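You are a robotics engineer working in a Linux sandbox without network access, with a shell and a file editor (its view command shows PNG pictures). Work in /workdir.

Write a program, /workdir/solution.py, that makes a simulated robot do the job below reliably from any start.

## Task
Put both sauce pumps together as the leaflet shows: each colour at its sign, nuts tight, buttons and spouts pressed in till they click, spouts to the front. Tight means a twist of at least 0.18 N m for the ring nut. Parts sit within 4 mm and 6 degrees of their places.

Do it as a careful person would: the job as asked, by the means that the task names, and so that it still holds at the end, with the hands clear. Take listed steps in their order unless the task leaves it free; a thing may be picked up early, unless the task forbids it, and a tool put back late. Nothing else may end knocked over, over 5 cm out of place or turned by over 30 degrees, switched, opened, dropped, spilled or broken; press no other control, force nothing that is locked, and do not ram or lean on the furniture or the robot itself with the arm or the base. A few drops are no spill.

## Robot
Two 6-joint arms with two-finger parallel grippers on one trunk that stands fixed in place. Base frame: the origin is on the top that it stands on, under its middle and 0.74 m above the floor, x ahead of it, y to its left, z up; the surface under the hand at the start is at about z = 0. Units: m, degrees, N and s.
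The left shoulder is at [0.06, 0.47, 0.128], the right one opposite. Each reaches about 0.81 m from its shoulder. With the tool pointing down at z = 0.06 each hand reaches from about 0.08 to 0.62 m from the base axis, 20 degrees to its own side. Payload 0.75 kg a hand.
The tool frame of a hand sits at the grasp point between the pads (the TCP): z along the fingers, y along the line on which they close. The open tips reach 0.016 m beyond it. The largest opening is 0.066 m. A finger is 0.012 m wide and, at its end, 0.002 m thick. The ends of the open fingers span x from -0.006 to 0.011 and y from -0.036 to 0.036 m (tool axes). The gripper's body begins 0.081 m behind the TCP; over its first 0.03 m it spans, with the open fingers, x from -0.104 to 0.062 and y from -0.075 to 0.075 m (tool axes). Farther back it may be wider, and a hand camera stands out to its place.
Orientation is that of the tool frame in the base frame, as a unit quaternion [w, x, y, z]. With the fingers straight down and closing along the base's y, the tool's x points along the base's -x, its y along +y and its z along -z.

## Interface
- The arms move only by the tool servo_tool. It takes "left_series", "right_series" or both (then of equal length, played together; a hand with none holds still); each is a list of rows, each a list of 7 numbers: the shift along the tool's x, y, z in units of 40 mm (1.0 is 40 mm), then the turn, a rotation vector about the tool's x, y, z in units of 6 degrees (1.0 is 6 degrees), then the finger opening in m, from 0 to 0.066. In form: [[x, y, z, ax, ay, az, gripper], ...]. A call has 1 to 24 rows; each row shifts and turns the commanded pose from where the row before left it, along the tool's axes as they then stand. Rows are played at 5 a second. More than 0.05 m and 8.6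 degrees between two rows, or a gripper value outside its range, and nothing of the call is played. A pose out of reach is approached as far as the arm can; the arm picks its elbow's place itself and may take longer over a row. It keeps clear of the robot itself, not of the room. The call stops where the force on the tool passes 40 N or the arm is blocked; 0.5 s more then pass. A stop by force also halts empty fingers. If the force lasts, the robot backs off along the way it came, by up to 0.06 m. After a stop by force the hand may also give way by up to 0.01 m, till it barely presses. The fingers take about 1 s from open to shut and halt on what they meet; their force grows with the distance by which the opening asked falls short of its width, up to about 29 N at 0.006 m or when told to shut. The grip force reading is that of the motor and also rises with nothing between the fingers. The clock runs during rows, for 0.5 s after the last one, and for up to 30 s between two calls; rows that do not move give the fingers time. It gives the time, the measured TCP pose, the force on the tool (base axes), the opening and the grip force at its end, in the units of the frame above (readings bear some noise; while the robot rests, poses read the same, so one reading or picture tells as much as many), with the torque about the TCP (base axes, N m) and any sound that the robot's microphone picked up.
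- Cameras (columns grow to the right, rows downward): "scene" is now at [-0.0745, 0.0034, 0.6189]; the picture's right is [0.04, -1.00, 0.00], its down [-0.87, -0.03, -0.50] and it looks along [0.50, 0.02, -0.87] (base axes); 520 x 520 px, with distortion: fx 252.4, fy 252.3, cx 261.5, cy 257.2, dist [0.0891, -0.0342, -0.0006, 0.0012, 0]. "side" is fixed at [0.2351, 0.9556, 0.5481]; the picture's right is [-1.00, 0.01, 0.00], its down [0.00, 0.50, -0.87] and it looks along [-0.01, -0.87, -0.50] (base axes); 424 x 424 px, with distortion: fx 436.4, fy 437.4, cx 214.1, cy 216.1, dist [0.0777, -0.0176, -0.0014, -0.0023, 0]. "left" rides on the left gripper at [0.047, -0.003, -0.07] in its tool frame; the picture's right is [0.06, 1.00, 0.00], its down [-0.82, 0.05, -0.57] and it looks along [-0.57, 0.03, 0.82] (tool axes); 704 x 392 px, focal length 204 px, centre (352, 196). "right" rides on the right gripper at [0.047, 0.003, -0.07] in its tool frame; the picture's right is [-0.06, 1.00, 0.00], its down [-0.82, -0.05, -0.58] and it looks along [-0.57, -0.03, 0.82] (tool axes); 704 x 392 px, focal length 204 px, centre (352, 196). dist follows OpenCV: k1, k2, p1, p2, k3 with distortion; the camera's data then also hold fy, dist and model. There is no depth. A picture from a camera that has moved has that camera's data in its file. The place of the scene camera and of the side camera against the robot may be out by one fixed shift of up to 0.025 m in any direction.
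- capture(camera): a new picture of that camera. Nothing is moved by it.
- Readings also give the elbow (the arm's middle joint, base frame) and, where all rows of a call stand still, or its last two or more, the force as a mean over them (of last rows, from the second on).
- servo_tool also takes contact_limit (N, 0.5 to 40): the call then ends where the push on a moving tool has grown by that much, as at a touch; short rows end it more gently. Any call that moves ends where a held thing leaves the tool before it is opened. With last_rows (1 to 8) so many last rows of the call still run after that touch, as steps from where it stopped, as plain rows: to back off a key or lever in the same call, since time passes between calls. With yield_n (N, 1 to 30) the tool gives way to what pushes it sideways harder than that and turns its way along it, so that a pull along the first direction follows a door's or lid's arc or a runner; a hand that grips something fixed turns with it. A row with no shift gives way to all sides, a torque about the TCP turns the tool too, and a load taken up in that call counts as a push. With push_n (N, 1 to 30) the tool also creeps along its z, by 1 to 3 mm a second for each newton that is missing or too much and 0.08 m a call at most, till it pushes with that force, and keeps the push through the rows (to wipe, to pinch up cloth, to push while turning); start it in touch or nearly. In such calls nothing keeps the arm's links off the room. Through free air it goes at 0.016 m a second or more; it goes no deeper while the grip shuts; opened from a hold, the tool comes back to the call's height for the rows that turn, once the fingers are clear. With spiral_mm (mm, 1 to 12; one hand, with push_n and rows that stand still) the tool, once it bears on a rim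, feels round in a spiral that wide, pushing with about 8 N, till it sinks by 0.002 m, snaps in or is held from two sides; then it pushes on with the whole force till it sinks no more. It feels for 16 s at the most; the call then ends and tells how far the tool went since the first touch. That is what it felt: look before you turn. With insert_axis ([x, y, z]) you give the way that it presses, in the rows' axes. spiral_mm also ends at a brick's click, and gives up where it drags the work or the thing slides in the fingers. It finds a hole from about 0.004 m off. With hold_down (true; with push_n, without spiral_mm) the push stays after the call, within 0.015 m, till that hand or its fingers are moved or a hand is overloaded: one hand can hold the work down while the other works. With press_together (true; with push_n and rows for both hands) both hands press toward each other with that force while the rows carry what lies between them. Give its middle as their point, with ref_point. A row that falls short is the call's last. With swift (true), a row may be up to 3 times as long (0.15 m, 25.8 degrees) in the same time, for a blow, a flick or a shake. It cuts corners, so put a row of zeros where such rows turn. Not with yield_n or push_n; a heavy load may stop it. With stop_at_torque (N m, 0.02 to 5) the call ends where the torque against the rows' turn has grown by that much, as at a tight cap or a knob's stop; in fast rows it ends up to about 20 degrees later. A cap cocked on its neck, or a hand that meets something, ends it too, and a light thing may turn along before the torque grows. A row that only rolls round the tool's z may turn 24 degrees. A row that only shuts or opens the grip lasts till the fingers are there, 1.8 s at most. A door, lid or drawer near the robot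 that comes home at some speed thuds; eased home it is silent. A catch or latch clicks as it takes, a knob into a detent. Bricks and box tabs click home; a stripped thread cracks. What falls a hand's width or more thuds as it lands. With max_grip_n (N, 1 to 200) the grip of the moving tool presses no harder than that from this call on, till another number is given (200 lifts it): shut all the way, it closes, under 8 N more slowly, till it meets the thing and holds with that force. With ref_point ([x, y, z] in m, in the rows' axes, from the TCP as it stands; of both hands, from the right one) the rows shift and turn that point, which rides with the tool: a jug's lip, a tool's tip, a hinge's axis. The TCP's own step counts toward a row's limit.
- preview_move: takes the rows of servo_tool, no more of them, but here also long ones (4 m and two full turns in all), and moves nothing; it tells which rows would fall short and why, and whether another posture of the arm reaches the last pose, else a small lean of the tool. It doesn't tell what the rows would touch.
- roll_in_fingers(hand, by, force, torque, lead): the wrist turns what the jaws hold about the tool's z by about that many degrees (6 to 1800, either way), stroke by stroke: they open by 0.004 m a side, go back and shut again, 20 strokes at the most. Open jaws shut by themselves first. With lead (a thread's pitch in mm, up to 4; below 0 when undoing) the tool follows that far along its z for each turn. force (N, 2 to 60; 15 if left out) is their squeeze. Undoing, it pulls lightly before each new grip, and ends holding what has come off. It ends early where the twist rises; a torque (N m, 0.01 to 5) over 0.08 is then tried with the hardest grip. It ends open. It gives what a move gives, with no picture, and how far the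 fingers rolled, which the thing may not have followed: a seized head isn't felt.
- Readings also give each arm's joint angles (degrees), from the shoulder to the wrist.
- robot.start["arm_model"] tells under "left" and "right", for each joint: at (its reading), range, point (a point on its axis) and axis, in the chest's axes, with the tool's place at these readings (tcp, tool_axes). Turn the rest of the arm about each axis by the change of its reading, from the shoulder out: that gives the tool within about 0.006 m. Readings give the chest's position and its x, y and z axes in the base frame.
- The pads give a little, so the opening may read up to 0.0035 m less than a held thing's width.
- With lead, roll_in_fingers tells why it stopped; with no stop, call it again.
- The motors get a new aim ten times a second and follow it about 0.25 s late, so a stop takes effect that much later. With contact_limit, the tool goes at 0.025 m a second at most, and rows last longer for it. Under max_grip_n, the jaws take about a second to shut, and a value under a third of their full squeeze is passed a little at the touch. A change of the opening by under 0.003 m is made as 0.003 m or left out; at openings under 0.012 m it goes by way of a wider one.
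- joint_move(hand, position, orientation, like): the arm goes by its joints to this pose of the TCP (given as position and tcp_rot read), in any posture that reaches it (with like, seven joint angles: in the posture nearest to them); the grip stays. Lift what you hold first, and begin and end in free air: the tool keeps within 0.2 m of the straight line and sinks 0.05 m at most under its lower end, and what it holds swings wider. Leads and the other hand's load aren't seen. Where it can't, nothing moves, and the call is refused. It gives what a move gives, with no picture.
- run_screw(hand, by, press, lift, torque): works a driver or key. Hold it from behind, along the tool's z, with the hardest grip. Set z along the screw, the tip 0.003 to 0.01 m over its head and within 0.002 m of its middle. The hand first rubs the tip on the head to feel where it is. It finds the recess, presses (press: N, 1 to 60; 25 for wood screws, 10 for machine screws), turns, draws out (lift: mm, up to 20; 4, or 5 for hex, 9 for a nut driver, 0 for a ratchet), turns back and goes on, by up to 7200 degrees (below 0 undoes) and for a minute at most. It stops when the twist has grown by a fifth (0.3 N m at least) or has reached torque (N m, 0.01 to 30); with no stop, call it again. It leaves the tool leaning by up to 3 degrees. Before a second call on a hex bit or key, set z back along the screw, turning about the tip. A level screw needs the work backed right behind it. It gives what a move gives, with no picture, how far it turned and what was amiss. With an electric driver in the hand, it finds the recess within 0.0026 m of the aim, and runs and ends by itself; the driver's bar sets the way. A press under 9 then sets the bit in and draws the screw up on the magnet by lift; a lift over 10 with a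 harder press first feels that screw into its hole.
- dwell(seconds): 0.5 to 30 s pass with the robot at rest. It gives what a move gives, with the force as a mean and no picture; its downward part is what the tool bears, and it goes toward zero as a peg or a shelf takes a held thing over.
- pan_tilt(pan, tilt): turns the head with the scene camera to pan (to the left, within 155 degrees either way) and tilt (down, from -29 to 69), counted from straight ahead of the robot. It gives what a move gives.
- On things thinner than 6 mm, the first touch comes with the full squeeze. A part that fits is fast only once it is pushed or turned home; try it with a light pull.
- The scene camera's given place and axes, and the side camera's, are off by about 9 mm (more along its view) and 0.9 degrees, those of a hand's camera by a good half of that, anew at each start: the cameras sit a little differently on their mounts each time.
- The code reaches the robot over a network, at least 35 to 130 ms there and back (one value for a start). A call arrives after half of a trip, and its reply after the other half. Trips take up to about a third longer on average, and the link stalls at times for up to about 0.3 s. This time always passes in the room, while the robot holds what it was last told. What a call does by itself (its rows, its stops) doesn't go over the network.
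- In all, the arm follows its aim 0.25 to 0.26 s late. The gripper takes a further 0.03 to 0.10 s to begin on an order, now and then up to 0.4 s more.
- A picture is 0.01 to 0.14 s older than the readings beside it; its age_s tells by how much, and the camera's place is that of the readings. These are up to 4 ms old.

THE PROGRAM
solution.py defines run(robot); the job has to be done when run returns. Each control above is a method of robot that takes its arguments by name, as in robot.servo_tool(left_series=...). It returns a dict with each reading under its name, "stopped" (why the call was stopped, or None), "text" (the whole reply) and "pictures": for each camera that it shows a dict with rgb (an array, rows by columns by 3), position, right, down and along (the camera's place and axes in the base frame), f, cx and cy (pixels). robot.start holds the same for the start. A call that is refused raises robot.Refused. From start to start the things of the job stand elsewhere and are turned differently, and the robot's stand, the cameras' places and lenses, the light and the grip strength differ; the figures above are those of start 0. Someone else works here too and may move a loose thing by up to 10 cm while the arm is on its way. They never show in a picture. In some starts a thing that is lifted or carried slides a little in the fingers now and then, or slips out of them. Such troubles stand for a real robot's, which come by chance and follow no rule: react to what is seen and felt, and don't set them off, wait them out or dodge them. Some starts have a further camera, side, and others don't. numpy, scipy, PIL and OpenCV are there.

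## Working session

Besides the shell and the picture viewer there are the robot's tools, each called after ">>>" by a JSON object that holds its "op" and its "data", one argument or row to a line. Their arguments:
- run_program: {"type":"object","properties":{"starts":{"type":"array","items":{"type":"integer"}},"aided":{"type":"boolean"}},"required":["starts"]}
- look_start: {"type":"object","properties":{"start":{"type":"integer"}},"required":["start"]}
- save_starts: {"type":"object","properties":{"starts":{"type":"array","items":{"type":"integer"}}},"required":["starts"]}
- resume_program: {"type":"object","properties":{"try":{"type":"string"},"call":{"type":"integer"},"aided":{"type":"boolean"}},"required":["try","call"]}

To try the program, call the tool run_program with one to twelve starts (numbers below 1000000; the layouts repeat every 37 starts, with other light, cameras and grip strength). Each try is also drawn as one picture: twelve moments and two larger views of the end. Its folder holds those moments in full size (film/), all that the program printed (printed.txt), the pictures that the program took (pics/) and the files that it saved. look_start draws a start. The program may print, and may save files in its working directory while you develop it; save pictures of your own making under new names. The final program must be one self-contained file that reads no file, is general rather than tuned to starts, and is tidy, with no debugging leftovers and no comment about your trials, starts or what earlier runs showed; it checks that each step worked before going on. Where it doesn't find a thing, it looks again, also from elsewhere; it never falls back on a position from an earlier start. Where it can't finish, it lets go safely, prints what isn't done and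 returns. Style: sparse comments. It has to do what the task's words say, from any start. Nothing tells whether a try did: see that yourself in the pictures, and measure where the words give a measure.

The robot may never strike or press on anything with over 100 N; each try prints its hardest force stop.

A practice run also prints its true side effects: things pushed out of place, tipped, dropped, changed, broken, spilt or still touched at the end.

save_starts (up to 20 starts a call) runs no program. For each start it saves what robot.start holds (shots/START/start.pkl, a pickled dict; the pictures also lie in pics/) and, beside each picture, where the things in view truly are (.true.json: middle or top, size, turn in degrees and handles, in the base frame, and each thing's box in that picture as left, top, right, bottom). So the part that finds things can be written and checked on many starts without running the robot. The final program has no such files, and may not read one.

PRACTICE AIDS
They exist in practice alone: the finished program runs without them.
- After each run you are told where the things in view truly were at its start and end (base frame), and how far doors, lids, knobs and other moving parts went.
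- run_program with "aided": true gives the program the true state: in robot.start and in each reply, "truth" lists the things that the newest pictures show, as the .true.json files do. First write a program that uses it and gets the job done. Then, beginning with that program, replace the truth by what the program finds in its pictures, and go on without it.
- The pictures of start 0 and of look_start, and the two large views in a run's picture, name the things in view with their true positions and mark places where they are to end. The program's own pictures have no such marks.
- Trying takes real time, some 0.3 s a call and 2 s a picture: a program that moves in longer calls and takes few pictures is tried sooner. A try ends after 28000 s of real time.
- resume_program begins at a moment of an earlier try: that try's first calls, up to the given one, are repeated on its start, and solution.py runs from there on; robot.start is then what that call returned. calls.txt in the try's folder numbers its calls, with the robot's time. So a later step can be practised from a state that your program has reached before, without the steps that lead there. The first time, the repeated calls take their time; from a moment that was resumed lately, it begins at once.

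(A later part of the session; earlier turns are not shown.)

```bash
cd /workdir; sed -n 290,530p src/e_parts.py
```

```text
    """How well the spring's outline parts a busy patch of the picture from calm surroundings, at each shift."""
    points = spring.at(np.vstack([circle(36) * 0.0125 + z * UP for z in (0.0007, 0.0493)]))
    corners = points[cv2.convexHull(np.float32(view.project(points)), returnPoints=False)[:, 0]]
    outline = np.vstack([spaced(a, b, 0.002) for a, b in zip(corners, np.roll(corners, 1, 0))])
    uv = view.project(outline)
    out = unit(np.roll(uv, 1, 0) - np.roll(uv, -1, 0))[:, ::-1] * [-1, 1]
    out *= np.sign(dot(out, uv - uv.mean(0)))[:, None]
    uv = view.project(outline + shifts[:, None])
    busy = [np.minimum(pick(view.maps['texture'], uv + k * out) / 3.5, 1) for k in (-5, -1, 4, 7)]
    return (np.minimum(*busy[:2]) - np.mean(busy[2:], 0)).mean(1)


def coil_pattern(spring, view, shifts):
    """The light and dark of the spring's upper coils, at each shift."""
    points = np.vstack([circle(48) * 0.0118 + z * UP for z in np.arange(0.025, 0.053, 0.0007)])
    return unit(view.read('ripple', spring.at(points) + shifts[:, None]))


def close_score(thing, view, blockers, shifts=UNMOVED):
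    """How well a part suits a close picture at each of these shifts."""
    if thing.kind.name == 'ball':
        return ball_score(thing.p + shifts, [view])
    if thing.kind.name != 'spring':
        return edge_score(thing, [view], blockers, shifts)
    outline = coil_score(thing, view, shifts)
    return outline if thing.pattern is None else outline / 2 + coil_pattern(thing, view, shifts) @ thing.pattern


def seated_score(thing, view, blockers):
    """Over 1 where the picture shows a part in its seat. Balls and springs are seen from right above, down in the barrel."""
    if thing.kind.name not in SUNK:
        return edge_score(thing, [view], blockers, np.arange(-2, 3)[:, None] * UP / 1000).max() / 0.22
    height = 0.0 if thing.kind.name == 'ball' else 0.048
    rings = view.read('white', thing.p + height * UP + circle(24) * np.arange(0.0055, 0.0151, 0.0005)[:, None, None])
    if thing.kind.name == 'ball':
        return np.median(rings[0]) / np.median(rings[10]) / 1.5
    glints = (np.maximum.accumulate(rings[8:]) - rings[8:]).max(0)
    return np.median(np.abs(np.diff(rings[10:15:2], 2))) / 0.72 + glints.mean() / 0.34


def finish_score(thing, views, blockers):
    points = thing.at(thing.kind.marrow)
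    values = np.concatenate([v.read(thing.kind.finish, points)[v.shows(points, blockers)] for v in views])
    return values.sum() / 255 / (len(values) + 1)


def fit(thing, views, blockers, spread, capture=(0.002, 0.001, 0.0005, 0.0005), frame=np.eye(3), pivot=None):
    """Moves the thing onto the edges in the pictures. spread: how far it may shift and turn about the frame's axes."""
    p0, R0, x = thing.p, thing.R, np.zeros(6)
    pivot = thing.at(thing.kind.core if thing.kind else np.zeros(3)) if pivot is None else pivot
    for reach in capture:
        J, miss, weight = [np.zeros((0, 6))], [[]], [[]]
        for v in views:
            points, along = thing.edges(v, blockers)
            if len(points) < 4:
                continue
            normal = along[:, ::-1] * [-1, 1]
            sigma = max(reach * v.f / norm(pivot - v.C), 0.8)
            steps = np.arange(-np.ceil(2.5 * sigma), np.ceil(2.5 * sigma) + 0.1, 0.5)
            uv = v.project(points)[:, None] + steps[:, None] * normal[:, None]
            edges = pick(v.maps['edges'], uv)
            strength = np.sqrt(np.maximum(dot(edges, doubled(along)[:, None]), 0) * norm(edges, axis=2))
            left, middle, right = strength[:, :-2], strength[:, 1:-1], strength[:, 2:]
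            appeal = (middle > left) * (middle >= right) * pick(v.free, uv[:, 1:-1]) * middle / (middle + 3)
            appeal = appeal * np.exp(-0.5 * (steps[1:-1] / sigma) ** 2)
            best = np.arange(len(points)), appeal.argmax(1)
            a, b, c = left[best], middle[best], right[best]
            offset = steps[1:-1][best[1]] + 0.25 * (c - a) / np.maximum(2 * b - a - c, 1e-6)
            P = (points - v.C) @ v.R
            by_point = v.f / P[:, 2:] * np.c_[normal, -dot(normal, P[:, :2]) / P[:, 2]] @ v.R.T
            J.append(np.c_[by_point @ frame, np.cross(points - pivot - frame @ x[:3], by_point) @ frame] / sigma)
            miss.append(np.clip(offset, -9 * sigma, 9 * sigma) / sigma)
            weight.append((appeal[best] > 0) * (b / (b + 1.5)) ** 2)
        J, miss, weight, step = np.vstack(J), np.concatenate(miss), np.concatenate(weight), np.zeros(6)
        prior = 1 / np.asarray(spread) ** 2
        for scale in (1.5, 1.0, 0.6, 0.6):
            w = weight / (1 + ((miss - J @ step) / scale) ** 2) ** 2
            step = np.linalg.solve(J.T @ (w[:, None] * J) + np.diag(prior), J.T @ (w * miss) - prior * x)
        x = x + step
        D = turn(frame @ x[3:])
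        thing.p, thing.R = pivot + frame @ x[:3] + D @ (p0 - pivot), D @ R0


def polished(thing, view, blockers, spread, frame=np.eye(3), pivot=None):
    """The thing fitted to a close picture, with its score."""
    guesses = [thing.put(thing.p, thing.R @ rz(a)) for a in rad([0] if thing.shape.round else [0, -3, 3, -6, 6])]
    for guess in guesses:
        if thing.kind.name in SUNK:
            shifts = grid(*np.linspace(-1, 1, 7) * np.minimum(spread[:3, None], 0.0015)).reshape(-1, 3) @ frame.T
            scores = close_score(guess, view, blockers, shifts)
            guess.p = guess.p + shifts[scores > scores.max() - 0.03].mean(0)
        else:
            fit(guess, [view], blockers, spread, (0.0015, 0.001, 0.0005, 0.0003), frame, pivot)
        guess.score = close_score(guess, view, blockers)[0]
    return max(guesses, key=lambda guess: guess.score - 0.4 * norm(turn_of(guess.R @ thing.R.T)))


def displaced(a, b):
    return norm(a.at(a.kind.core) - b.at(b.kind.core)) > 0.0045 or between(a.R[:, 2], b.R[:, 2]) > 4.5


def in_fingers(sat, view, pad, across, touched=False):
    """Where a held part is now that sat in the fingers in these ways: it may have slid down or swung about the pads,
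    and if it has touched something, it may have been pushed up."""
    down = unit(across * across[2] - UP)
    frame = np.c_[np.cross(across, down), across, down]
    shifts = grid([-0.001, 0, 0.001], [0], np.arange(-0.009 if touched else -0.001, 0.024, 0.001)).reshape(-1, 3)
    guesses, per_metre, per_degree = [], *{'spring': (3, 0.012), 'spout': (3, 0.004)}.get(sat[0].kind.name, (2, 0.003))
    for angle in np.arange(-36, 37, 3):
        swung = sat[0].turned(turn(across * rad(angle)), pad)
        doubt = np.abs(shifts) @ [15, 0, per_metre] + per_degree * abs(angle) + (angle != 0) * (0.02 if touched else 0.1)
        scores = close_score(swung, view, [], shifts @ frame.T) - doubt
        guesses.append((scores.max(), doubt[scores.argmax()], swung.copy(frame @ shifts[scores.argmax()])))
    stays = [polished(thing, view, [], HELD * [1, 1, 0.1, 1, 1, 1], frame, pad) for thing in sat]
    best = max(stays, key=lambda stay: stay.score)
    bar = best.score + 0.03
    for _, doubt, guess in sorted(guesses, key=lambda guess: -guess[0])[:3]:
        guess = polished(guess, view, [], HELD, frame, pad)
        if guess.score - doubt > bar and all(displaced(guess, stay) for stay in stays):
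            best, bar = guess, guess.score - doubt
    return best


def grid(xs, ys, zs):
    return np.stack(np.meshgrid(xs, ys, zs, indexing='ij'), -1)


def flat_shifts(reach):
    return grid(*[np.arange(-reach, reach + 1e-4, 0.0015)] * 2, [0]).reshape(-1, 3)


def finish_map(views, finish, points, blockers):
    """How much of a finish the pictures agree on at these points, and how many of them show each point."""
    flat = points.reshape(-1, 3)
    total, count = np.zeros((2, len(flat)))
    for v in views:
        near = np.flatnonzero(norm(flat - v.C, axis=1) < 0.55)
        near = near[v.shows(flat[near], blockers)]
        total[near] += v.read(finish, flat[near]) / 255
        count[near] += 1
    return (total / (count + 0.7)).reshape(points.shape[:-1]), count.reshape(points.shape[:-1])


def find_stand(views):
    points = grid(np.arange(0.03, 0.55, 0.004), np.arange(-0.4, 0.4, 0.004), [Stand.HEIGHT])[:, :, 0]
    radius = np.hypot(*np.mgrid[-13:14, -13:14]) * 0.004
    ring, beyond = (radius > 0.026) & (radius < 0.038), (radius > 0.043) & (radius < 0.052) | (radius < 0.014)
    best = {}
    for colour in Stand.NECKS:
        match = cv2.filter2D(finish_map(views, colour, points, [])[0], -1, ring / ring.sum() - beyond / beyond.sum())
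        peaks = match == ndimage.maximum_filter(match, 9)
        best[colour] = sorted(zip(match[peaks], map(tuple, points[peaks])), reverse=True)[:5]
    pairs = [(min(a, b), np.array(red), np.array(yellow)) for a, red in best['red'] for b, yellow in best['yellow']
             if abs(norm(np.subtract(red, yellow)) - 0.12) < 0.012]
    score, red, yellow = max(pairs, key=lambda pair: pair[0], default=(0, 0, 0))
    if score < STAND_IN_SIGHT:
        raise Trouble('the stand is not in sight')
    R = rz(np.arctan2(*(yellow - red)[1::-1]))
    stand = Thing(Stand(), red - R @ Stand.NECKS['red'], R)
    fit(stand, [v for v in views if v.C[2] > 0.2], [], [0.005] * 3 + [0.005, 0.005, 0.05], (0.003, 0.002, 0.001, 0.0005, 0.0005))
    stand.score = score
    return stand


def settle(kind, seed, views, blockers, stance):
    """The best way for a part to rest with its core near the seed."""
    span = np.arange(-0.009, 0.01, 0.002 if kind.name == 'ball' else 0.003)
    headings, tried = kind.resting(stance)[0], []
    for R in headings:
        shifts = lengthwise(kind, R, np.arange(-0.024, 0.025, 0.003) if len(headings) > 1 else span, span, [0])
        thing = Thing(kind.shape, seed - R @ kind.core, R, kind)
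        tried.append(shifted(thing, views if kind.name == 'ball' else views[:5], blockers, shifts))
    return max(tried, key=lambda thing: thing.score * (0.1 + finish_score(thing, views, blockers)))


def lengthwise(kind, R, *spans):
    heading = R[:, 2 if kind.shape.round else 0]
    return grid(*spans).reshape(-1, 3) @ rz(np.arctan2(heading[1], heading[0])).T


def refined(thing, views, blockers, spread=LOOSE):
    thing = thing.copy()
    if thing.kind.name == 'ball':
        shifts = grid(*[np.arange(-0.002, 0.0021, 0.0005)] * 2, [-0.001, 0, 0.001]).reshape(-1, 3)
        scores = ball_score(thing.p + shifts, views)
        thing.p, thing.score = thing.p + shifts[scores > scores.max() - 0.03].mean(0), scores.max()
    else:
        fit(thing, views, blockers, spread, (0.003, 0.002) * (spread is ASKEW) + (0.002, 0.001, 0.0005, 0.0005))
        thing.score = edge_score(thing, views, blockers)[0] * np.sqrt(finish_score(thing, views, blockers))
    return thing


def shifted(thing, views, blockers, shifts):
    """The thing at that one of the shifts where it suits the pictures best."""
    scores = ball_score(thing.p + shifts, views) if thing.kind is KINDS['ball'] else edge_score(thing, views, blockers, shifts)
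    best = thing.copy(shifts[scores.argmax()])
    best.score = scores.max()
    return best


def reconsidered(thing, views, blockers):
    """The best of a part's places, as it may perch on something, or have been fitted end for end or somewhat along itself."""
    if not (thing.shape.round and upright(thing)):
        shifts = lengthwise(thing.kind, thing.R, np.arange(-0.012, 0.0121, 0.0015), *[[-0.0015, 0, 0.0015]] * 2)
        guesses = [shifted(thing.turned(rz(angle), thing.middle), views, blockers, shifts) for angle in rad([-3, 3, 177, 183])]
        thing = max([thing] + [refined(guess, views, blockers) for guess in guesses], key=lambda guess: guess.score)
    if thing.kind.name == 'ball':
        shifts = grid(*[np.arange(-0.012, 0.0121, 0.002)] * 2, [0.003, 0.006, 0.009, 0.011]).reshape(-1, 3)
        perched = refined(shifted(thing, views, blockers, shifts), views, blockers)
    else:
        perched = refined(thing, views, blockers, ASKEW)
    perched.score -= 0.04
    return max(thing, perched, key=lambda guess: guess.score)


def search(kind, views, blockers, taken, ground, stance, tries):
    """Likely places of a part on a grid of ground points and outside the taken blocks."""
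    points = ground + kind.resting(stance)[1] * UP
    share = finish_map(views, kind.finish, points, blockers)[0]
    size = {'ball': 0.8, 'nut': 0.5, 'barrel': 3.5}.get(kind.name, 1.5)
    share = blur(share, size) - 0.8 * blur(share, 1.5 * size + 2)
    peaks = (share == ndimage.maximum_filter(share, 5)) & (share > 0.02)
    seeds = points[peaks][np.argsort(-share[peaks])]
    found = []
    for seed in seeds[gap(seeds, taken) > 0.002][:tries]:
        near = watching(views, seed, blockers)
        if near:
            thing = refined(settle(kind, seed, near, blockers, stance), near, blockers)
            found.append(reconsidered(thing, near, blockers) if thing.score > 0.15 else thing)
    return [thing for thing in found if gap(thing.at(kind.marrow), taken).min() > 0.002]


def upright(thing):
    return thing.R[2, 2] > 0.7


def gap(points, blocks):
    return np.min([b.distance(points) for b in blocks] + [np.ones(points.shape[:-1])], 0)
```

```bash
cd /workdir; cat src/f_room.py src/h_plan.py
```

```text
# ---------------------------------------------------------------- the room

TABLE = (0.02, 0.62, -0.68, 0.68)
ROBOT = [post(0, 0, 0.06, 0.04), post(-0.02, 0, 0.045, 0.7),
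         *(post(*shoulder(side)[:2], *size) for side in (1, -1) for size in ((0.115, 0.04), (0.075, 0.16)))]
WANTED = {'red button': 1, 'yellow button': 1, 'red plunger': 1, 'yellow plunger': 1, 'nut': 2, 'barrel': 2,
          'spout': 2, 'spring': 2, 'ball': 2}
SURE = {'button': 0.48, 'plunger': 0.31, 'nut': 0.31, 'barrel': 0.31, 'spout': 0.33, 'spring': 0.22, 'ball': 0.27}


def plain(thing):
    return thing.score > 1.3 * SURE[thing.kind.sort]


def find_trays(views, blockers, floor):
    points = grid(np.arange(0.05, 0.6, 0.004), np.arange(-0.66, 0.66, 0.004), [floor + 0.008])[:, :, 0]
    wood, count = finish_map(views, 'wood', points, blockers)
    bare = np.where(count > 0, 0.5 - wood, 0)
    cells, matches = np.moveaxis(np.mgrid[-46:47, -46:47], 0, -1) * 0.004, []
    yaws = rad(np.arange(-45, 45, 3))
    for yaw in yaws:
        out = np.abs(cells @ rz(yaw)[:2, :2]).max(-1) - Tray.HALF
        inner, outer = (out < 0) & (out > -0.02), (out > 0) & (out < 0.02)
        matches.append(cv2.filter2D(bare, -1, inner / inner.sum() - outer / outer.sum(), borderType=cv2.BORDER_CONSTANT))
    matches, trays = np.array(matches), []
    for _ in range(2):
        k, i, j = np.unravel_index(matches.argmax(), matches.shape)
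        if matches[k, i, j] > 0.25:
            trays.append(Thing(Tray(), [*points[i, j, :2], floor], rz(yaws[k])))
            fit(trays[-1], views, blockers, [0.004, 0.004, 1e-4, 1e-3, 1e-3, 0.03])
        matches[:, norm(points - points[i, j], axis=2) < 0.24] = 0
    return trays


def find_walls(views, blockers, floor):
    """The table stands in a corner: its far edge and its right edge are at the walls."""
    walls = []
    for axis, sign, ways, across in ((0, 1, np.arange(0.56, 0.9, 0.004), np.arange(-0.5, -0.2, 0.01)),
                                     (1, -1, np.arange(0.52, 0.9, 0.004), np.arange(0.22, 0.58, 0.01))):
        points = np.moveaxis(grid(*[sign * ways, across][::1 - 2 * axis], [floor])[:, :, 0], axis, 0)
        wood = np.percentile(finish_map(views, 'wood', points, blockers)[0], 75, axis=1) > 0.3
        edge = ways[np.argmin(np.r_[wood[:-1], False])]
        walls.append(Block(np.eye(3)[axis] * sign * (edge + 2), [2, 2, 2]))
    return walls + [Block(walls[0].middle + [-0.09, 0, 2.22], [2, 2, 2])]


def find_leaflet(points):
    """The leaflet is the leaning plane that holds most of the points that were seen."""
    points, tip, best = points[(points[:, 2] > 0.02) & (points[:, 2] < 0.27) & (points[:, 0] > 0.33)], rad(30), []
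    for yaw in rad(np.arange(-50, 50, 0.5)):
        R = rz(yaw) @ ry(tip)
        depth = points @ R[:, 0]
        counts, bins = np.histogram(depth, np.arange(0, 0.7, 0.003))
        best.append((counts.max(), bins[counts.argmax()] + 0.0015, yaw))
    count, depth, yaw = max(best)
    if count < 40:
        return []
    R = rz(yaw) @ ry(tip)
    across = np.sort((points @ R[:, 1])[np.abs(points @ R[:, 0] - depth) < 0.003])
    low, high = max(np.split(across, np.flatnonzero(np.diff(across) > 0.045) + 1), key=len)[[1, -2]]
    foot = depth * np.tan(tip)
    return [Block(R @ [depth + 0.1, (low + high) / 2, foot + 0.11], [0.1, (high - low) / 2 + 0.03, 0.22], R)]


def find_cloth(views, blockers, floor):
    levels = floor + np.arange(0.015, 0.14, 0.02)
    points = grid(np.arange(0.3, 0.64, 0.008), np.arange(-0.5, 0.3, 0.008), levels)
    solid = finish_map(views, 'yellow', points, blockers)[0] > 0.55
    heap = ndimage.binary_opening(ndimage.binary_closing(solid[..., 0], iterations=2), iterations=3)
    top = ndimage.maximum_filter((solid * levels).max(2), 3) + 0.015
    inner = ndimage.binary_erosion(heap)[::3, ::3]
    return [post(x, y, 0.018, z) for (x, y, _), z in zip(points[::3, ::3, 0][inner], top[::3, ::3][inner])]


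class Room:
    """What is known of the things on the table."""

    def __init__(self, views, points):
        self.stand = find_stand(views)
        self.surveyed_stand, self.floor = self.stand.copy(), self.stand.p[2] - Stand.HEIGHT
        self.walls = find_walls(views, [self.stand], self.floor)
        self.cloth = find_cloth(views, [self.stand], self.floor)
        self.fixed = [Block([0, 0, self.floor - 1.002], [2, 2, 1]), *self.walls, *find_leaflet(points), *ROBOT]
        self.trays, self.loose, self.fitted, self.holders, self.vacant = [], [], [], [], []

    def find_parts(self, views):
        """Finds the trays and the loose parts anew. Returns doubtful places by kind."""
        self.trays = find_trays(views, [self.stand], self.floor)
        self.loose = [thing for thing in self.loose if thing.p[2] > self.stand.p[2] - 0.02]
        return {name: self.look_for(KINDS[name], views, TABLE) for name in WANTED}

    def move_stand(self, new):
        """What sits in the stand goes along with it."""
        for thing in self.fitted + [t for t in self.loose if t.p[2] > self.stand.p[2] - 0.02]:
            moved = thing.seen_from(self.stand.p, self.stand.R).carried_to(new.p, new.R)
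            thing.p, thing.R = moved.p, moved.R
        self.stand.p, self.stand.R = new.p, new.R

    def find_stand_again(self, views):
        guesses = [self.surveyed_stand.copy()]
        with contextlib.suppress(Trouble):
            guesses.append(find_stand(views))
        for guess in guesses:
            blockers = [t.seen_from(self.stand.p, self.stand.R).carried_to(guess.p, guess.R) for t in self.fitted]
            near = watching(views, guess.p + 0.02 * UP, [])
            fit(guess, near, blockers, [0.003, 0.003, 0.001, 1e-5, 1e-5, 0.02])
            guess.score = edge_score(guess, near, blockers)[0]
        self.surveyed_stand = max(guesses, key=lambda guess: guess.score)
        self.move_stand(self.surveyed_stand)

    def blocks(self, without=None):
        things = [self.stand, *self.trays, *self.loose, *self.fitted]
        return self.fixed + self.cloth + self.holders + [b for t in things if t is not without for b in t.blocks]

    def blockers(self, without=None, solid=('barrel', 'nut')):
        return [self.stand] + [t for t in self.loose + self.fitted if t is not without and t.kind.name in solid]

    def floor_at(self, points):
        """The height of the table, a tray or the stand's plate under these points."""
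        levels = [(tray, Tray.FLOOR) for tray in self.trays] + [(self.stand, Stand.HEIGHT)]
        return self.floor + np.max([height * (np.abs((points - t.p) @ t.R)[..., :2] < t.shape.HALF).all(-1) for t, height in levels], 0)

    def missing(self, kind):
        return WANTED[kind.name] - sum(t.kind is kind for t in self.loose + self.fitted)

    def look_for(self, kind, views, area, rigour=1.0):
        """Adds the parts of this kind that are missing and show within area (x from, to, y from, to). Returns doubtful places."""
        ground = grid(np.arange(*area[:2], 0.004), np.arange(*area[2:], 0.004), [0.0])[:, :, 0]
        ground[..., 2], doubts = self.floor_at(ground), []
        for stance, tries, last in [(UPRIGHT, 6, False), *((stance, 8, False) for stance in kind.stances), (UPRIGHT, 30, True)]:
            if self.missing(kind) > 0:
                taken = self.fixed + [b for t in [self.stand] + self.loose + self.fitted for b in t.blocks]
                taken += self.cloth * (kind.finish == 'yellow') + self.holders * (kind.name != 'spout')
                taken += [post(*p[:2], 0.008, 0.2) for name, p in self.vacant if name == kind.name]
                found, doubts = doubts + search(kind, views, self.blockers(), taken, ground, stance, tries), []
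                for thing in sorted(found, key=lambda thing: -thing.score):
                    if gap(thing.at(kind.marrow), [b for t in self.loose for b in t.blocks]).min() > 0.002:
                        likely = plain(thing) or last and thing.score > rigour * SURE[kind.sort]
                        (self.loose if likely and self.missing(kind) > 0 else doubts).append(thing)
        if kind.name == 'spout':
            self.holders += [post(*t.p[:2], 0.012, self.floor + 0.03) for t in self.loose if t.kind is kind and t.R[2, 2] > 0.99]
        places = [thing.at(kind.core) for thing in doubts]
        return [place for k, place in enumerate(places) if all(norm(place - other) > 0.04 for other in places[:k])]


# ---------------------------------------------------------------- planning

# Height on the part at which the pads take it, and its width there.
GRIPS = {'barrel': (0.083, 0.038), 'ball': (0.0, 0.016), 'spring': (0.035, 0.026), 'plunger': (0.045, 0.010),
         'nut': (0.015, 0.052), 'button': (0.016, 0.038), 'spout': (0.038, 0.010)}
PITCHES = np.array([0, 8, 15, 22, 30, 37, 44, 50, 57, 63, 76, 90, 104])
PITCHES = np.r_[PITCHES, -PITCHES[1:]]
YAWS = np.arange(0, 360, 7.5)
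HOVER, HEADROOM, STROKE = 0.005, 0.022, rad(138)


def grip_point(thing):
    height, width = GRIPS[thing.kind.sort]
    if width < 0.03 and (thing.kind.name == 'ball' or not upright(thing)):
        return thing.at(min(height, 0.034) * UP) + (0.002 if width < 0.02 else 0) * UP
    return thing.at(height * UP)


def open_for(thing, play=0.018):
    return min(GRIPS[thing.kind.sort][1] + play, OPEN)


def combined(*values):
    return [a.ravel() for a in np.meshgrid(*values)]


def strain(q):
    """Grows as the joints near their limits."""
    return np.exp(-np.minimum(q - JOINT_LOW, JOINT_HIGH - q) / rad(5)).sum(-1)


def appraise(arm, stages, opening, blocks, load=None, margin=0.0):
    """The cost of having the arm pass through stages of joint positions; a load counts at the last of them."""
    q = np.array(stages)
    fine = np.isfinite(q).all((0, 2)) & (np.abs(np.diff(q, axis=0)) < 0.6).all((0, 2))
    cost = np.where(fine, strain(q).max(0) + (q[0, :, 5] ** 2 + q[0, :, 3] ** 2) / 40, np.inf)
    for k, stage in enumerate(q):
        left = np.flatnonzero(np.isfinite(cost))
        if len(left):
            gaps = clearances(*arm.spheres(stage[left], opening, load if k == len(q) - 1 else None), blocks) - margin
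            cost[left] += np.where(gaps.min(1) > -0.002, 2 * np.exp(-gaps / np.where(gaps > 0, 0.004, 0.0015)).sum(1), np.inf)
    return cost


def takes(arm, thing, blocks):
    """The best ways to take a thing, one for each angle against its axis: cost, hand position and axes."""
    ball, turns_freely = thing.kind.name == 'ball', thing.shape.round and upright(thing)
    flat = not thing.shape.round and not upright(thing)
    yaws = YAWS if turns_freely or ball else 90 * flat + np.array([0.0, 180.0])
    yaw, pitch, off = combined(yaws, PITCHES[np.abs(PITCHES) >= 44 * flat], [0, -0.0025, 0.0025] if ball else [0])
    R = (np.eye(3) if ball else thing.R) @ hand_down(yaw, pitch)
    pitch, off, R = (values[R[:, 2, 2] < -0.5] for values in (pitch, off, R))
    p = grip_point(thing) - R @ PAD + off[:, None] * R[:, :, 0]
    stages = [arm.solve(p + rise * UP, R) for rise in (0, 0.02, 0.04)]
    cost = appraise(arm, stages + [arm.raised(stages[-1], 0.025)], open_for(thing), blocks)
    cost += 2 * (1 + R[:, 2, 2]) + 600 * np.abs(off)
    if not thing.shape.round and not flat:
        cost += 1.5 * (R[:, :, 0] @ thing.R[:, 0] > 0)
    groups = pitch if turns_freely or ball else np.arange(len(pitch))
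    best = [np.flatnonzero(groups == g)[cost[groups == g].argmin()] for g in np.unique(groups)]
    return [(cost[k], p[k], R[k]) for k in sorted(best, key=cost.__getitem__) if np.isfinite(cost[k])]


class Seat:
    """Where a part is to go: a point of a base, and the heights over it at which the part's origin comes in,
    is let go and rests. axes are the ways in which it may be turned there; rod is a plunger that it goes onto."""

    def __init__(self, base, point, heights, axes=rz(rad(YAWS)), colour=None, rod=None):
        self.base, self.point, self.heights, self.axes, self.colour, self.rod = base, point, heights, axes, colour, rod

    @property
    def entry(self):
        middle = self.base.at(self.point)
        return np.r_[(self.rod.at(PLUNGER.height * UP) if self.rod else middle)[:2], middle[2] + self.heights[0]]

    release, home = (property(lambda self, k=k: self.base.at(self.point) + self.heights[k] * UP) for k in (1, 2))


def spot_of(thing):
    return Seat(Thing(None, thing.p, np.eye(3)), 0 * UP, (0, 0, 0), thing.R[None])


def headroom(thing):
    return HEADROOM + (0.025 if thing.kind.name == 'nut' else 0)


def puts(arm, held, seat, blocks, slack=0.0):
    """The best way to put a held thing on a seat: cost and hand axes."""
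    if held.kind.name == 'ball':
        R = hand_down(*combined(YAWS[::2], PITCHES[:10]))
    else:
        R = seat.axes @ held.R.T
    low, high = (arm.solve(origin - R @ held.p, R, slack) for origin in (seat.release, seat.entry + HOVER * UP))
    cost = appraise(arm, [low, high, arm.raised(high, headroom(held))], open_for(held, 0.008), blocks, held.at(held.shape.cloud))
    tilt = np.arccos(np.clip(-R[:, 2, 2], -1, 1))
    if seat.colour and held.kind.name != 'ball':
        cost += np.where(tilt < rad(46) + slack, (tilt / rad(30)) ** 2 * np.where(R[:, 2, 0] > 0, 2, 1), np.inf)
    else:
        cost += tilt ** 2
    return cost.min(), R[cost.argmin()]


def best_carry(arm, thing, ways, seat, blocks):
    """Cost, hand position and axes for taking a thing so that it can be put on a seat."""
    best = np.inf, None, None
    for cost, p, R in ways:
        if cost < best[0]:
            best = min(best, (cost + puts(arm, thing.seen_from(p, R), seat, blocks)[0], p, R), key=lambda way: way[0])
    return best


def overhead(arm, eye, blocks):
    """Joint positions that have the hand's camera at eye with the spot below it in view."""
    yaw, pitch = combined(YAWS, [0, -8, -15, -22, -30, -40])
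    R = hand_down(yaw, pitch)
    q = arm.solve(eye - R @ CAMERA, R)
    return q[np.argmin(appraise(arm, [q], OPEN, blocks, margin=0.018) + 0.1 * np.nan_to_num(norm(q - arm.q, axis=1)) - 0.03 * pitch)]


def vantages(arm, point, blocks, blockers):
    """Up to three joint positions from which the hand's camera sees a point from close by and from different sides."""
    R = hand_down(*combined(YAWS[::2], np.arange(-30, 61, 15)))
    eyes = point - 0.23 * R @ ry(rad(-12))[:, 2]
    p, chosen = eyes - R @ CAMERA, []
    q = arm.solve(p, R)
    cost = np.where(p[:, 2] > point[2] + 0.11, appraise(arm, [q], OPEN, blocks, margin=0.018), np.inf)
    for k in np.flatnonzero(np.isfinite(cost)):
        cost[k] += 9 * any(thing.hides(point[None], eyes[k])[0] for thing in blockers)
    while len(chosen) < 3 and cost.min() < 8:
        chosen.append(q[cost.argmin()])
        cost += 9 * np.exp(-(norm(eyes - eyes[cost.argmin()], axis=1) / 0.07) ** 2)
    return chosen


def peeking(arm, q, seat, room, blocks):
    """Joint positions near q, with the wrist swung so that the held part does not hide its seat."""
    _, R, _, wrist = forward(arm.side, q)
    lean, pitch = combined([0, -10, 10], [0, -9, 9, -18, 18])
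    R = R @ rx(rad(lean)) @ ry(rad(pitch))
    options = inverse(arm.side, wrist + HAND * R[..., 2], R, SLACK)
    cost = appraise(arm, [options], arm.width, blocks, arm.held.at(arm.held.shape.cloud), 0.015) + 0.04 * np.hypot(lean, pitch)
    for k in np.flatnonzero(np.isfinite(cost)):
        view, blockers = arm.foreseen(options[k]), [arm.held.carried_to(*arm.pose_at(options[k])), *room.fitted]
        points = room.stand.edges(view, blockers)[0]
        cost[k] += 3 * np.exp(-len(points) / 60) + 2 * np.exp(-(norm(points - seat.base.at(seat.point), axis=1) < 0.045).sum() / 30)
        if seat.rod:
            cost[k] += 2 * np.mean(~view.shows(seat.rod.at(circle(12) * 0.005 + PLUNGER.height * UP), blockers[:1]))
    return options[cost.argmin()] if np.isfinite(cost.min()) else q


def free_roll(arm, q, blocks):
    """The ends of a stroke of the last joint, near its middle, in which the hand keeps clear."""
    for middle in rad(sorted(np.arange(-90, 91, 10), key=abs)):
        rolls = middle + STROKE * np.linspace(-0.5, 0.5, 12)
        if clearances(*arm.spheres(np.c_[np.tile(q[:5], (len(rolls), 1)), rolls], OPEN), blocks).min() > 0.015:
            return rolls[[0, -1]]
    raise NoWay('there is no room to turn')
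```

```bash
cd /workdir; cat src/g_arm.py
```

```text
# ---------------------------------------------------------------- arms

def finger_spheres():
    """x, distance outward from the pad, z and radius, in mm."""
    spheres = [(x, 18, -66, 16) for x in (-13, 3, 19)]
    for z in (15, 11, 7, 2, -4, -11, -19, -28, -39, -51):
        t = (16 - z) / 54
        r, low, high = 1.5 + 8.5 * t, -2.5 - 19 * t, 10 + 16 * t
        spheres += [(x, 1 + 14.5 * t, z, r) for x in np.linspace(low + r, high - r, 3)]
    return np.array(spheres) / 1000


FINGER_SPHERES = finger_spheres()
BODY_SPHERES = np.array([*((x, y, -88, 19) for x in (-11, 11) for y in np.linspace(-66, 66, 7)), (50, 0, -84, 17),
                         (32, 0, -100, 18), (-88, -12, -122, 30), (-88, 12, -122, 30), (-52, 0, -122, 28),
                         (0, 0, -125, 42), (0, 0, -160, 42), (0, 0, -200, 50)]) / 1000
PAD = np.array([0.0035, 0.0, 0.010])
FRICTION_LAG = rad([0.15, 0.6, 0.45, 0.2, 0.25, 0.2])
RELUCTANCE = np.array([0.2, 1.0, 1.0, 0.05, 0.05, 0.1])
REST = rad([15, -25, 90, 0, 110, 0])


def eased(rows):
    """Shares of a way for about so many rows, with shorter ones at both ends."""
    steps = np.r_[0.5, np.ones(int(np.ceil(max(rows - 1.3, 0)))), 0.5, 0.3] if rows > 1 else np.ones(1)
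    return np.cumsum(steps) / steps.sum()


def clearances(middles, radii, blocks):
    """The gap between each set of spheres and each block, up to 0.05 m."""
    gaps = np.full((len(middles), len(blocks)), 0.05)
    low, high = middles.min((0, 1)), middles.max((0, 1))
    groups = np.array_split(np.arange(len(radii)), max(len(radii) // 24, 1))
    centres = np.stack([middles[:, g].mean(1) for g in groups], 1)
    reach = np.stack([(norm(middles[:, g] - centres[:, i, None], axis=2) + radii[g]).max(1) for i, g in enumerate(groups)], 1)
    for k, block in enumerate(blocks):
        near = block.distance(centres) - reach < 0.03
        for i in np.flatnonzero(near.any(0)):
            rows, g = np.flatnonzero(near[:, i]), groups[i]
            gaps[rows, k] = np.minimum(gaps[rows, k], (block.distance(middles[rows[:, None], g]) - radii[g]).min(1))
    return gaps


class Arm:
    """One arm, moved in true coordinates; the joints' sag and friction are allowed for."""

    def __init__(self, rig, name):
        self.rig, self.name, self.side = rig, name, SIDE[name]
        self.errors = np.zeros(15)
        self.opening, self.held, self.grasped = OPEN, None, None
        self.aim, self.rows, self.view = None, 0, None

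    def reading(self, key):
        return np.array(self.rig.reply[f'{self.name}_{key}'], float)

    def told_pose(self):
        return self.reading('position'), Rotation.from_quat(np.roll(self.reading('tcp_rot'), -1)).as_matrix()

    def told_joints(self):
        """The joint readings, sharpened by the finer reading of the TCP."""
        q = rad(self.reading('joint angles')[[0, 1, 3, 4, 5, 6]])
        (p, R), (p0, R0) = self.told_pose(), forward(self.side, q)[:2]
        J = self.jacobian(q, np.zeros(3))
        A = np.vstack([J[:3] * 8, J[3:], np.eye(6)])
        return q + np.linalg.lstsq(A, np.r_[(p - p0) * 8, turn_of(R @ R0.T), np.zeros(6)], rcond=None)[0]

    def jacobian(self, q, point):
        p, R = forward(self.side, q + 1e-6 * np.eye(7, 6))[:2]
        p = p + R @ point
        return np.c_[p[:6] - p[6], turn_of(R[:6] @ R[6].T)].T / 1e-6

    @property
    def q(self):
        return self.told_joints() + self.errors[:6]

    def pose_at(self, q):
        p, R = forward(self.side, q)[:2]
        return p + self.errors[12:], R

    @property
    def pose(self):
        return self.pose_at(self.q)

    def at(self, point):
        p, R = self.pose
        return p + R @ point

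    @property
    def width(self):
        return float(self.reading('grip_width'))

    def solve(self, p, R, slack=0.0):
        return inverse(self.side, p - self.errors[12:], R, slack)

    def spheres(self, q, opening, load=None):
        """Middles and radii of spheres that cover the arm, and the points of a load, at many joint positions."""
        p, R, elbow, wrist = forward(self.side, q)
        fingers = FINGER_SPHERES + [0, opening / 2, 0, 0]
        hand = np.vstack([fingers, fingers * [1, -1, 1, 1], BODY_SPHERES])
        if load is not None:
            hand = np.vstack([np.c_[load, np.full(len(load), 0.001)], hand])
        along = np.linspace(0.2, 1, 5)[:, None]
        middles = np.hstack([p[:, None] + hand[:, :3] @ np.swapaxes(R, 1, 2), wrist[:, None] + along * (elbow - wrist)[:, None]])
        return middles + self.errors[12:], np.r_[hand[:, 3], 0.045, 0.045, 0.045, 0.045, 0.055]

    def blocks(self, q):
        p, R, elbow, wrist = forward(self.side, q)
        return [Block(p + R @ [-0.02, 0, -0.11], [0.09, 0.085, 0.13], R),
                Block((elbow + wrist) / 2, [0.045, 0.19], swing(UP, unit(wrist - elbow)))]

    def command(self, q, way):
        """What the motors have to be told to bring the joints to q, moving the given ways."""
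        upper, fore, hand = np.sin([q[1] + 0.196, q[1] + q[2], q[1] + q[2] + q[4]])
        sag = rad([0, 1.05 * upper + 0.76 * fore + 0.3 * hand - 0.15, 0.42 * fore + 0.3 * hand, 0, 0, 0])
        return q - self.errors[:6] - sag + way * (FRICTION_LAG + [0, 0.45, 0.3, 0, 0, 0] * np.abs(sag))

    def anchor(self):
        """Makes the commanded pose known again, as is needed after a stop or after many rows. For free air only."""
        q = self.command(self.q, 0)
        p, R = forward(self.side, q)[:2]
        try:
            self.rig.call('joint_move', hand=self.name, position=p.tolist(), like=np.insert(deg(q), 2, 0).tolist(),
                          orientation=np.roll(Rotation.from_matrix(R).as_quat(), 1).tolist())
            self.aim, self.rows = (p, R), 0
        except Trouble as e:
            self.aim = self.aim or self.told_pose();dbg('STOP anchor refused', e)

    def servo(self, rows, **options):
        return self.rig.call('servo_tool', **{self.name + '_series': rows}, **options)['stopped']

    def play(self, commands, **options):
        rows = []
        for q in commands:
            (p0, R0), (p1, R1) = self.aim, forward(self.side, q)[:2]
            w = turn_of(R0.T @ R1)
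            n = int(max(norm(p1 - p0) / 0.048, norm(w) / rad(8.4))) + 1
            for k in range(n):
                shift = (R0 @ turn(w * k / n)).T @ (p1 - p0) / n
                rows.append([*(shift / 0.04).tolist(), *(deg(w) / n / 6).tolist(), float(self.opening)])
            self.aim = p1, R1
        self.rows += len(rows)
        for i in range(0, len(rows), 24):
            stopped = self.servo(rows[i:i + 24], **options)
            if stopped:
                self.aim, self.rows = self.told_pose(), np.inf
                return stopped
        return None

    def follow(self, path, way=0, **options):
        """Moves through joint positions, one a row, and comes to rest with the joints unloaded."""
        commands = []
        for q, step in zip(path, np.diff(np.vstack([self.q, path]), axis=0)):
            way = np.where(np.abs(step) > rad(0.03), np.sign(step), way)
            commands.append(self.command(q, way))
        return self.play(commands + [commands[-1]] * 2 + [self.command(path[-1], 0)], **options)

    def sweep(self, corners, speed=0.04):
        """A path through these joint positions, easing in and out."""
        corners = np.vstack([self.q, corners])
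        fine = np.vstack([corners[0], *(np.linspace(a, b, 9)[1:] for a, b in zip(corners, corners[1:]))])
        p, R = forward(self.side, fine)[:2]
        turned = norm(turn_of(R[1:] @ np.swapaxes(R[:-1], 1, 2)), axis=1)
        rows = np.r_[0, np.cumsum(np.maximum(norm(np.diff(p, axis=0), axis=1), turned / 3.3) + 1e-9)] / speed
        return np.array([np.interp(eased(rows[-1]) * rows[-1], rows, joint) for joint in fine.T]).T

    def line(self, p, R, speed=0.012):
        p0, R0 = self.pose
        w = turn_of(R @ R0.T)
        s = eased(max(norm(p - p0) / speed, norm(w) / (speed * 4)))[:, None]
        path = self.solve(p0 + (p - p0) * s, turn(w * s) @ R0, 2 * SLACK)
        if np.isnan(path).any() or np.abs(np.diff(np.vstack([self.q, path]), axis=0)).max() > 0.5:
            raise NoWay('out of reach')
        return path

    def glide(self, p, R, speed=0.012, **options):
        return self.follow(self.line(p, R, speed), **options)

    def raised(self, q, rise):
        """Joint positions with the hand raised by the shoulder alone, which keeps its aim better than a straight move."""
        reach = norm((forward(self.side, q)[0] - shoulder(self.side))[..., :2], axis=-1, keepdims=True)
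        return q - np.eye(6)[1] * rise / reach

    def steered(self, q, point, goal):
        """Joint positions near q that put a point of the tool at goal, with the elbow and the turntable left as they are."""
        q, joints = q.copy(), [1, 3, 4]
        for _ in range(3):
            p, R = self.pose_at(q)
            q[joints] += np.linalg.solve(self.jacobian(q, point)[:3, joints], goal - p - R @ point)
        return q

    def steer(self, point, goal, speed=0.003):
        """A short straight move of a point of the tool."""
        q, start = self.q, self.at(point)
        return self.follow([self.steered(q, point, start + share * (goal - start)) for share in eased(norm(goal - start) / speed)])

    def lift(self, rise):
        p, R = self.pose
        try:
            path = self.line(p + rise * UP, R)
        except NoWay:
            path = self.raised(self.q, rise * eased(rise / 0.012)[:, None])
        self.follow(path)

    def hone(self, point, goal, R, within, rise=0.002):
        """Brings a point of the tool onto goal by small steps, mostly of the light joints."""
        for tries in range(11):
            q, (p, now) = self.q, self.pose
            miss, patience = goal - p - now @ point, 1 + 0.1 * tries
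            if tries == 10 or norm(miss[:2]) < within * patience and abs(miss[2]) < rise * patience:
                return miss
            if self.rows > 20:
                self.anchor()
            far, high = norm(miss[:2]) > 0.004, abs(miss[2]) > rise * patience
            joints = np.array([1, far or high, far, 1, 1, 1])
            care = np.r_[1, 1, 1 if far or high else 0.02, [0.03 if far else 0.004] * 3]
            A = np.vstack([self.jacobian(q, point) * care[:, None] * joints,
                           np.diag(RELUCTANCE) * (0.01 if far else [0.3, 0.01, 1, 0.3, 0.3, 0.3])])
            self.follow([q + np.linalg.lstsq(A, np.r_[np.r_[miss, turn_of(R @ now.T)] * care, np.zeros(6)], rcond=None)[0]])

    def roll(self, goal, pivot, sink=0.0, step=rad(8), **options):
        """Turns the last joint as far as in goal while the pads stay on an upright axis through pivot."""
        q, shares = self.q, np.linspace(0, 1, int(abs(goal - self.q)[5] / step) + 2)[1:]
        path = [self.steered(q + (goal - q) * s, PAD, pivot - sink * s * UP) for s in shares]
        return self.follow(path, np.eye(6)[1] * (sink > 0), **options)

    def grip(self, opening, force=200):
        self.opening = opening
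        self.servo([[0.0] * 6 + [float(opening)]] * 2, max_grip_n=force)

    def look(self):
        picture = self.rig.call('capture', camera=self.name)['pictures'][self.name]
        self.view = View(picture, self.side, self.told_joints(), self.width, self.errors)
        return self.view

    def foreseen(self, q):
        """The last view as if it had been taken at other joint positions, to tell what would show from there."""
        view = copy.copy(self.view)
        view.q = q - self.errors[:6]
        view.place(self.errors)
        return view

    def route(self, goal, blocks):
        """Corners of a clear way through joint space."""
        start, dice = self.q, self.rig.dice
        load, gape = self.held and self.held.at(self.held.shape.cloud), max(self.opening, self.width)
        ends = clearances(*self.spheres(np.array([start, goal]), gape, load), blocks).min(0)
        shares, best = np.linspace(0, 1, 9)[1:, None], None
        for spread in (0, 0.5, 1, 1, 2, 2):
            n = 24 if spread else 1
            corners = start + (goal - start) * np.sort(dice.choice([0, 0.1, 0.5, 0.9, 1], (n, 2, 1)), 1)
            corners += spread * rad(dice.normal([0, -10, -4, 0, 6, 0], [5, 6, 9, 8, 9, 4], (n, 1, 6)) * dice.uniform(0.3, 1.3, (n, 2, 1)))
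            corners = np.clip(corners, JOINT_LOW, JOINT_HIGH) if spread else start + (goal - start) * np.array([[[1], [2]]]) / 3
            stops = np.hstack([np.tile(start, (n, 1, 1)), corners, np.tile(goal, (n, 1, 1))])
            steps = np.diff(stops, axis=1)
            path = (stops[:, :-1, None] + steps[:, :, None] * shares).reshape(-1, 6)
            gaps = clearances(*self.spheres(path, gape, load), blocks).reshape(n, -1, len(blocks))
            lack = np.maximum(np.minimum(ends - 0.002, 0.025) - gaps, 0).max((1, 2))
            cost = norm(steps * [1, 1, 1, 0.3, 0.4, 0.2], axis=2).sum(1) + 100 * lack
            k = cost.argmin()
            if best is None or cost[k] < best[0]:
                best = cost[k], lack[k], stops[k, 1:], (gaps[k] - np.minimum(ends - 0.003, 0.004)).min()
            if best[1] < 0.003:
                break
        if best[3] < 0:
            raise NoWay('no clear way')
        return best[2]

    def travel(self, goal, blocks):
        path = self.sweep(self.route(goal, blocks), 0.03 if self.held else 0.04)
        if self.rows > 60:
            self.anchor()
        if self.follow(path):
            raise Trouble('the arm was stopped on its way')


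class Rig:
    def __init__(self, robot):
        self.robot, self.reply = robot, robot.start
        self.arms = [Arm(self, name) for name in SIDE]
        self.clicks, self.dice = 0, np.random.default_rng(0)

    def call(self, tool, **arguments):
        try:
            reply = getattr(self.robot, tool)(**arguments)
        except self.robot.Refused as refusal:
            raise Trouble(f'{tool} was refused: {refusal}') from None
        self.clicks += any(sound in str(reply.get('heard')) for sound in ('snap', 'click'))
        if 'clock' in reply:
            self.reply = reply
        return reply


# x, y, z of the TCP, then yaw, pitch and lean of the left hand; the right one mirrors them.
SURVEY = [(0.30, 0.20, 0.30, -10, 15, 0), (0.44, 0.15, 0.25, -65, 5, 12), (0.37, 0.12, 0.25, -50, 10, 12),
          (0.25, 0.07, 0.25, -25, 10, -12), (0.15, 0.16, 0.25, -85, -5, 0), (0.19, 0.24, 0.25, -150, -5, 0),
          (0.13, 0.19, 0.22, -10, 0, 4), (0.25, 0.16, 0.22, -70, 35, 15),
          (0.30, 0.25, 0.26, -115, 0, -10), (0.28, 0.30, 0.21, -50, -15, 0), (0.39, 0.27, 0.23, 15, -5, -18),
          (0.37, 0.33, 0.22, -25, 30, -15), (0.41, 0.41, 0.25, -20, 0, -5), (0.38, 0.41, 0.24, 50, 5, 0),
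          (0.32, 0.38, 0.27, 85, -5, 10), (0.20, 0.29, 0.23, 35, 0, -10), (0.29, 0.43, 0.25, 15, -10, 0)]


def survey_joints(side, dice=None):
    places = np.array(SURVEY)
    if dice:
        places += dice.uniform(-1, 1, places.shape) * [0.03, 0.03, 0.01, 20, 8, 8] + [0, 0, 0.01, 0, 0, 0]
    return [inverse(side, np.array([x, side * y, z]), hand_down(side * yaw, pitch, side * lean)) for x, y, z, yaw, pitch, lean in places]
```

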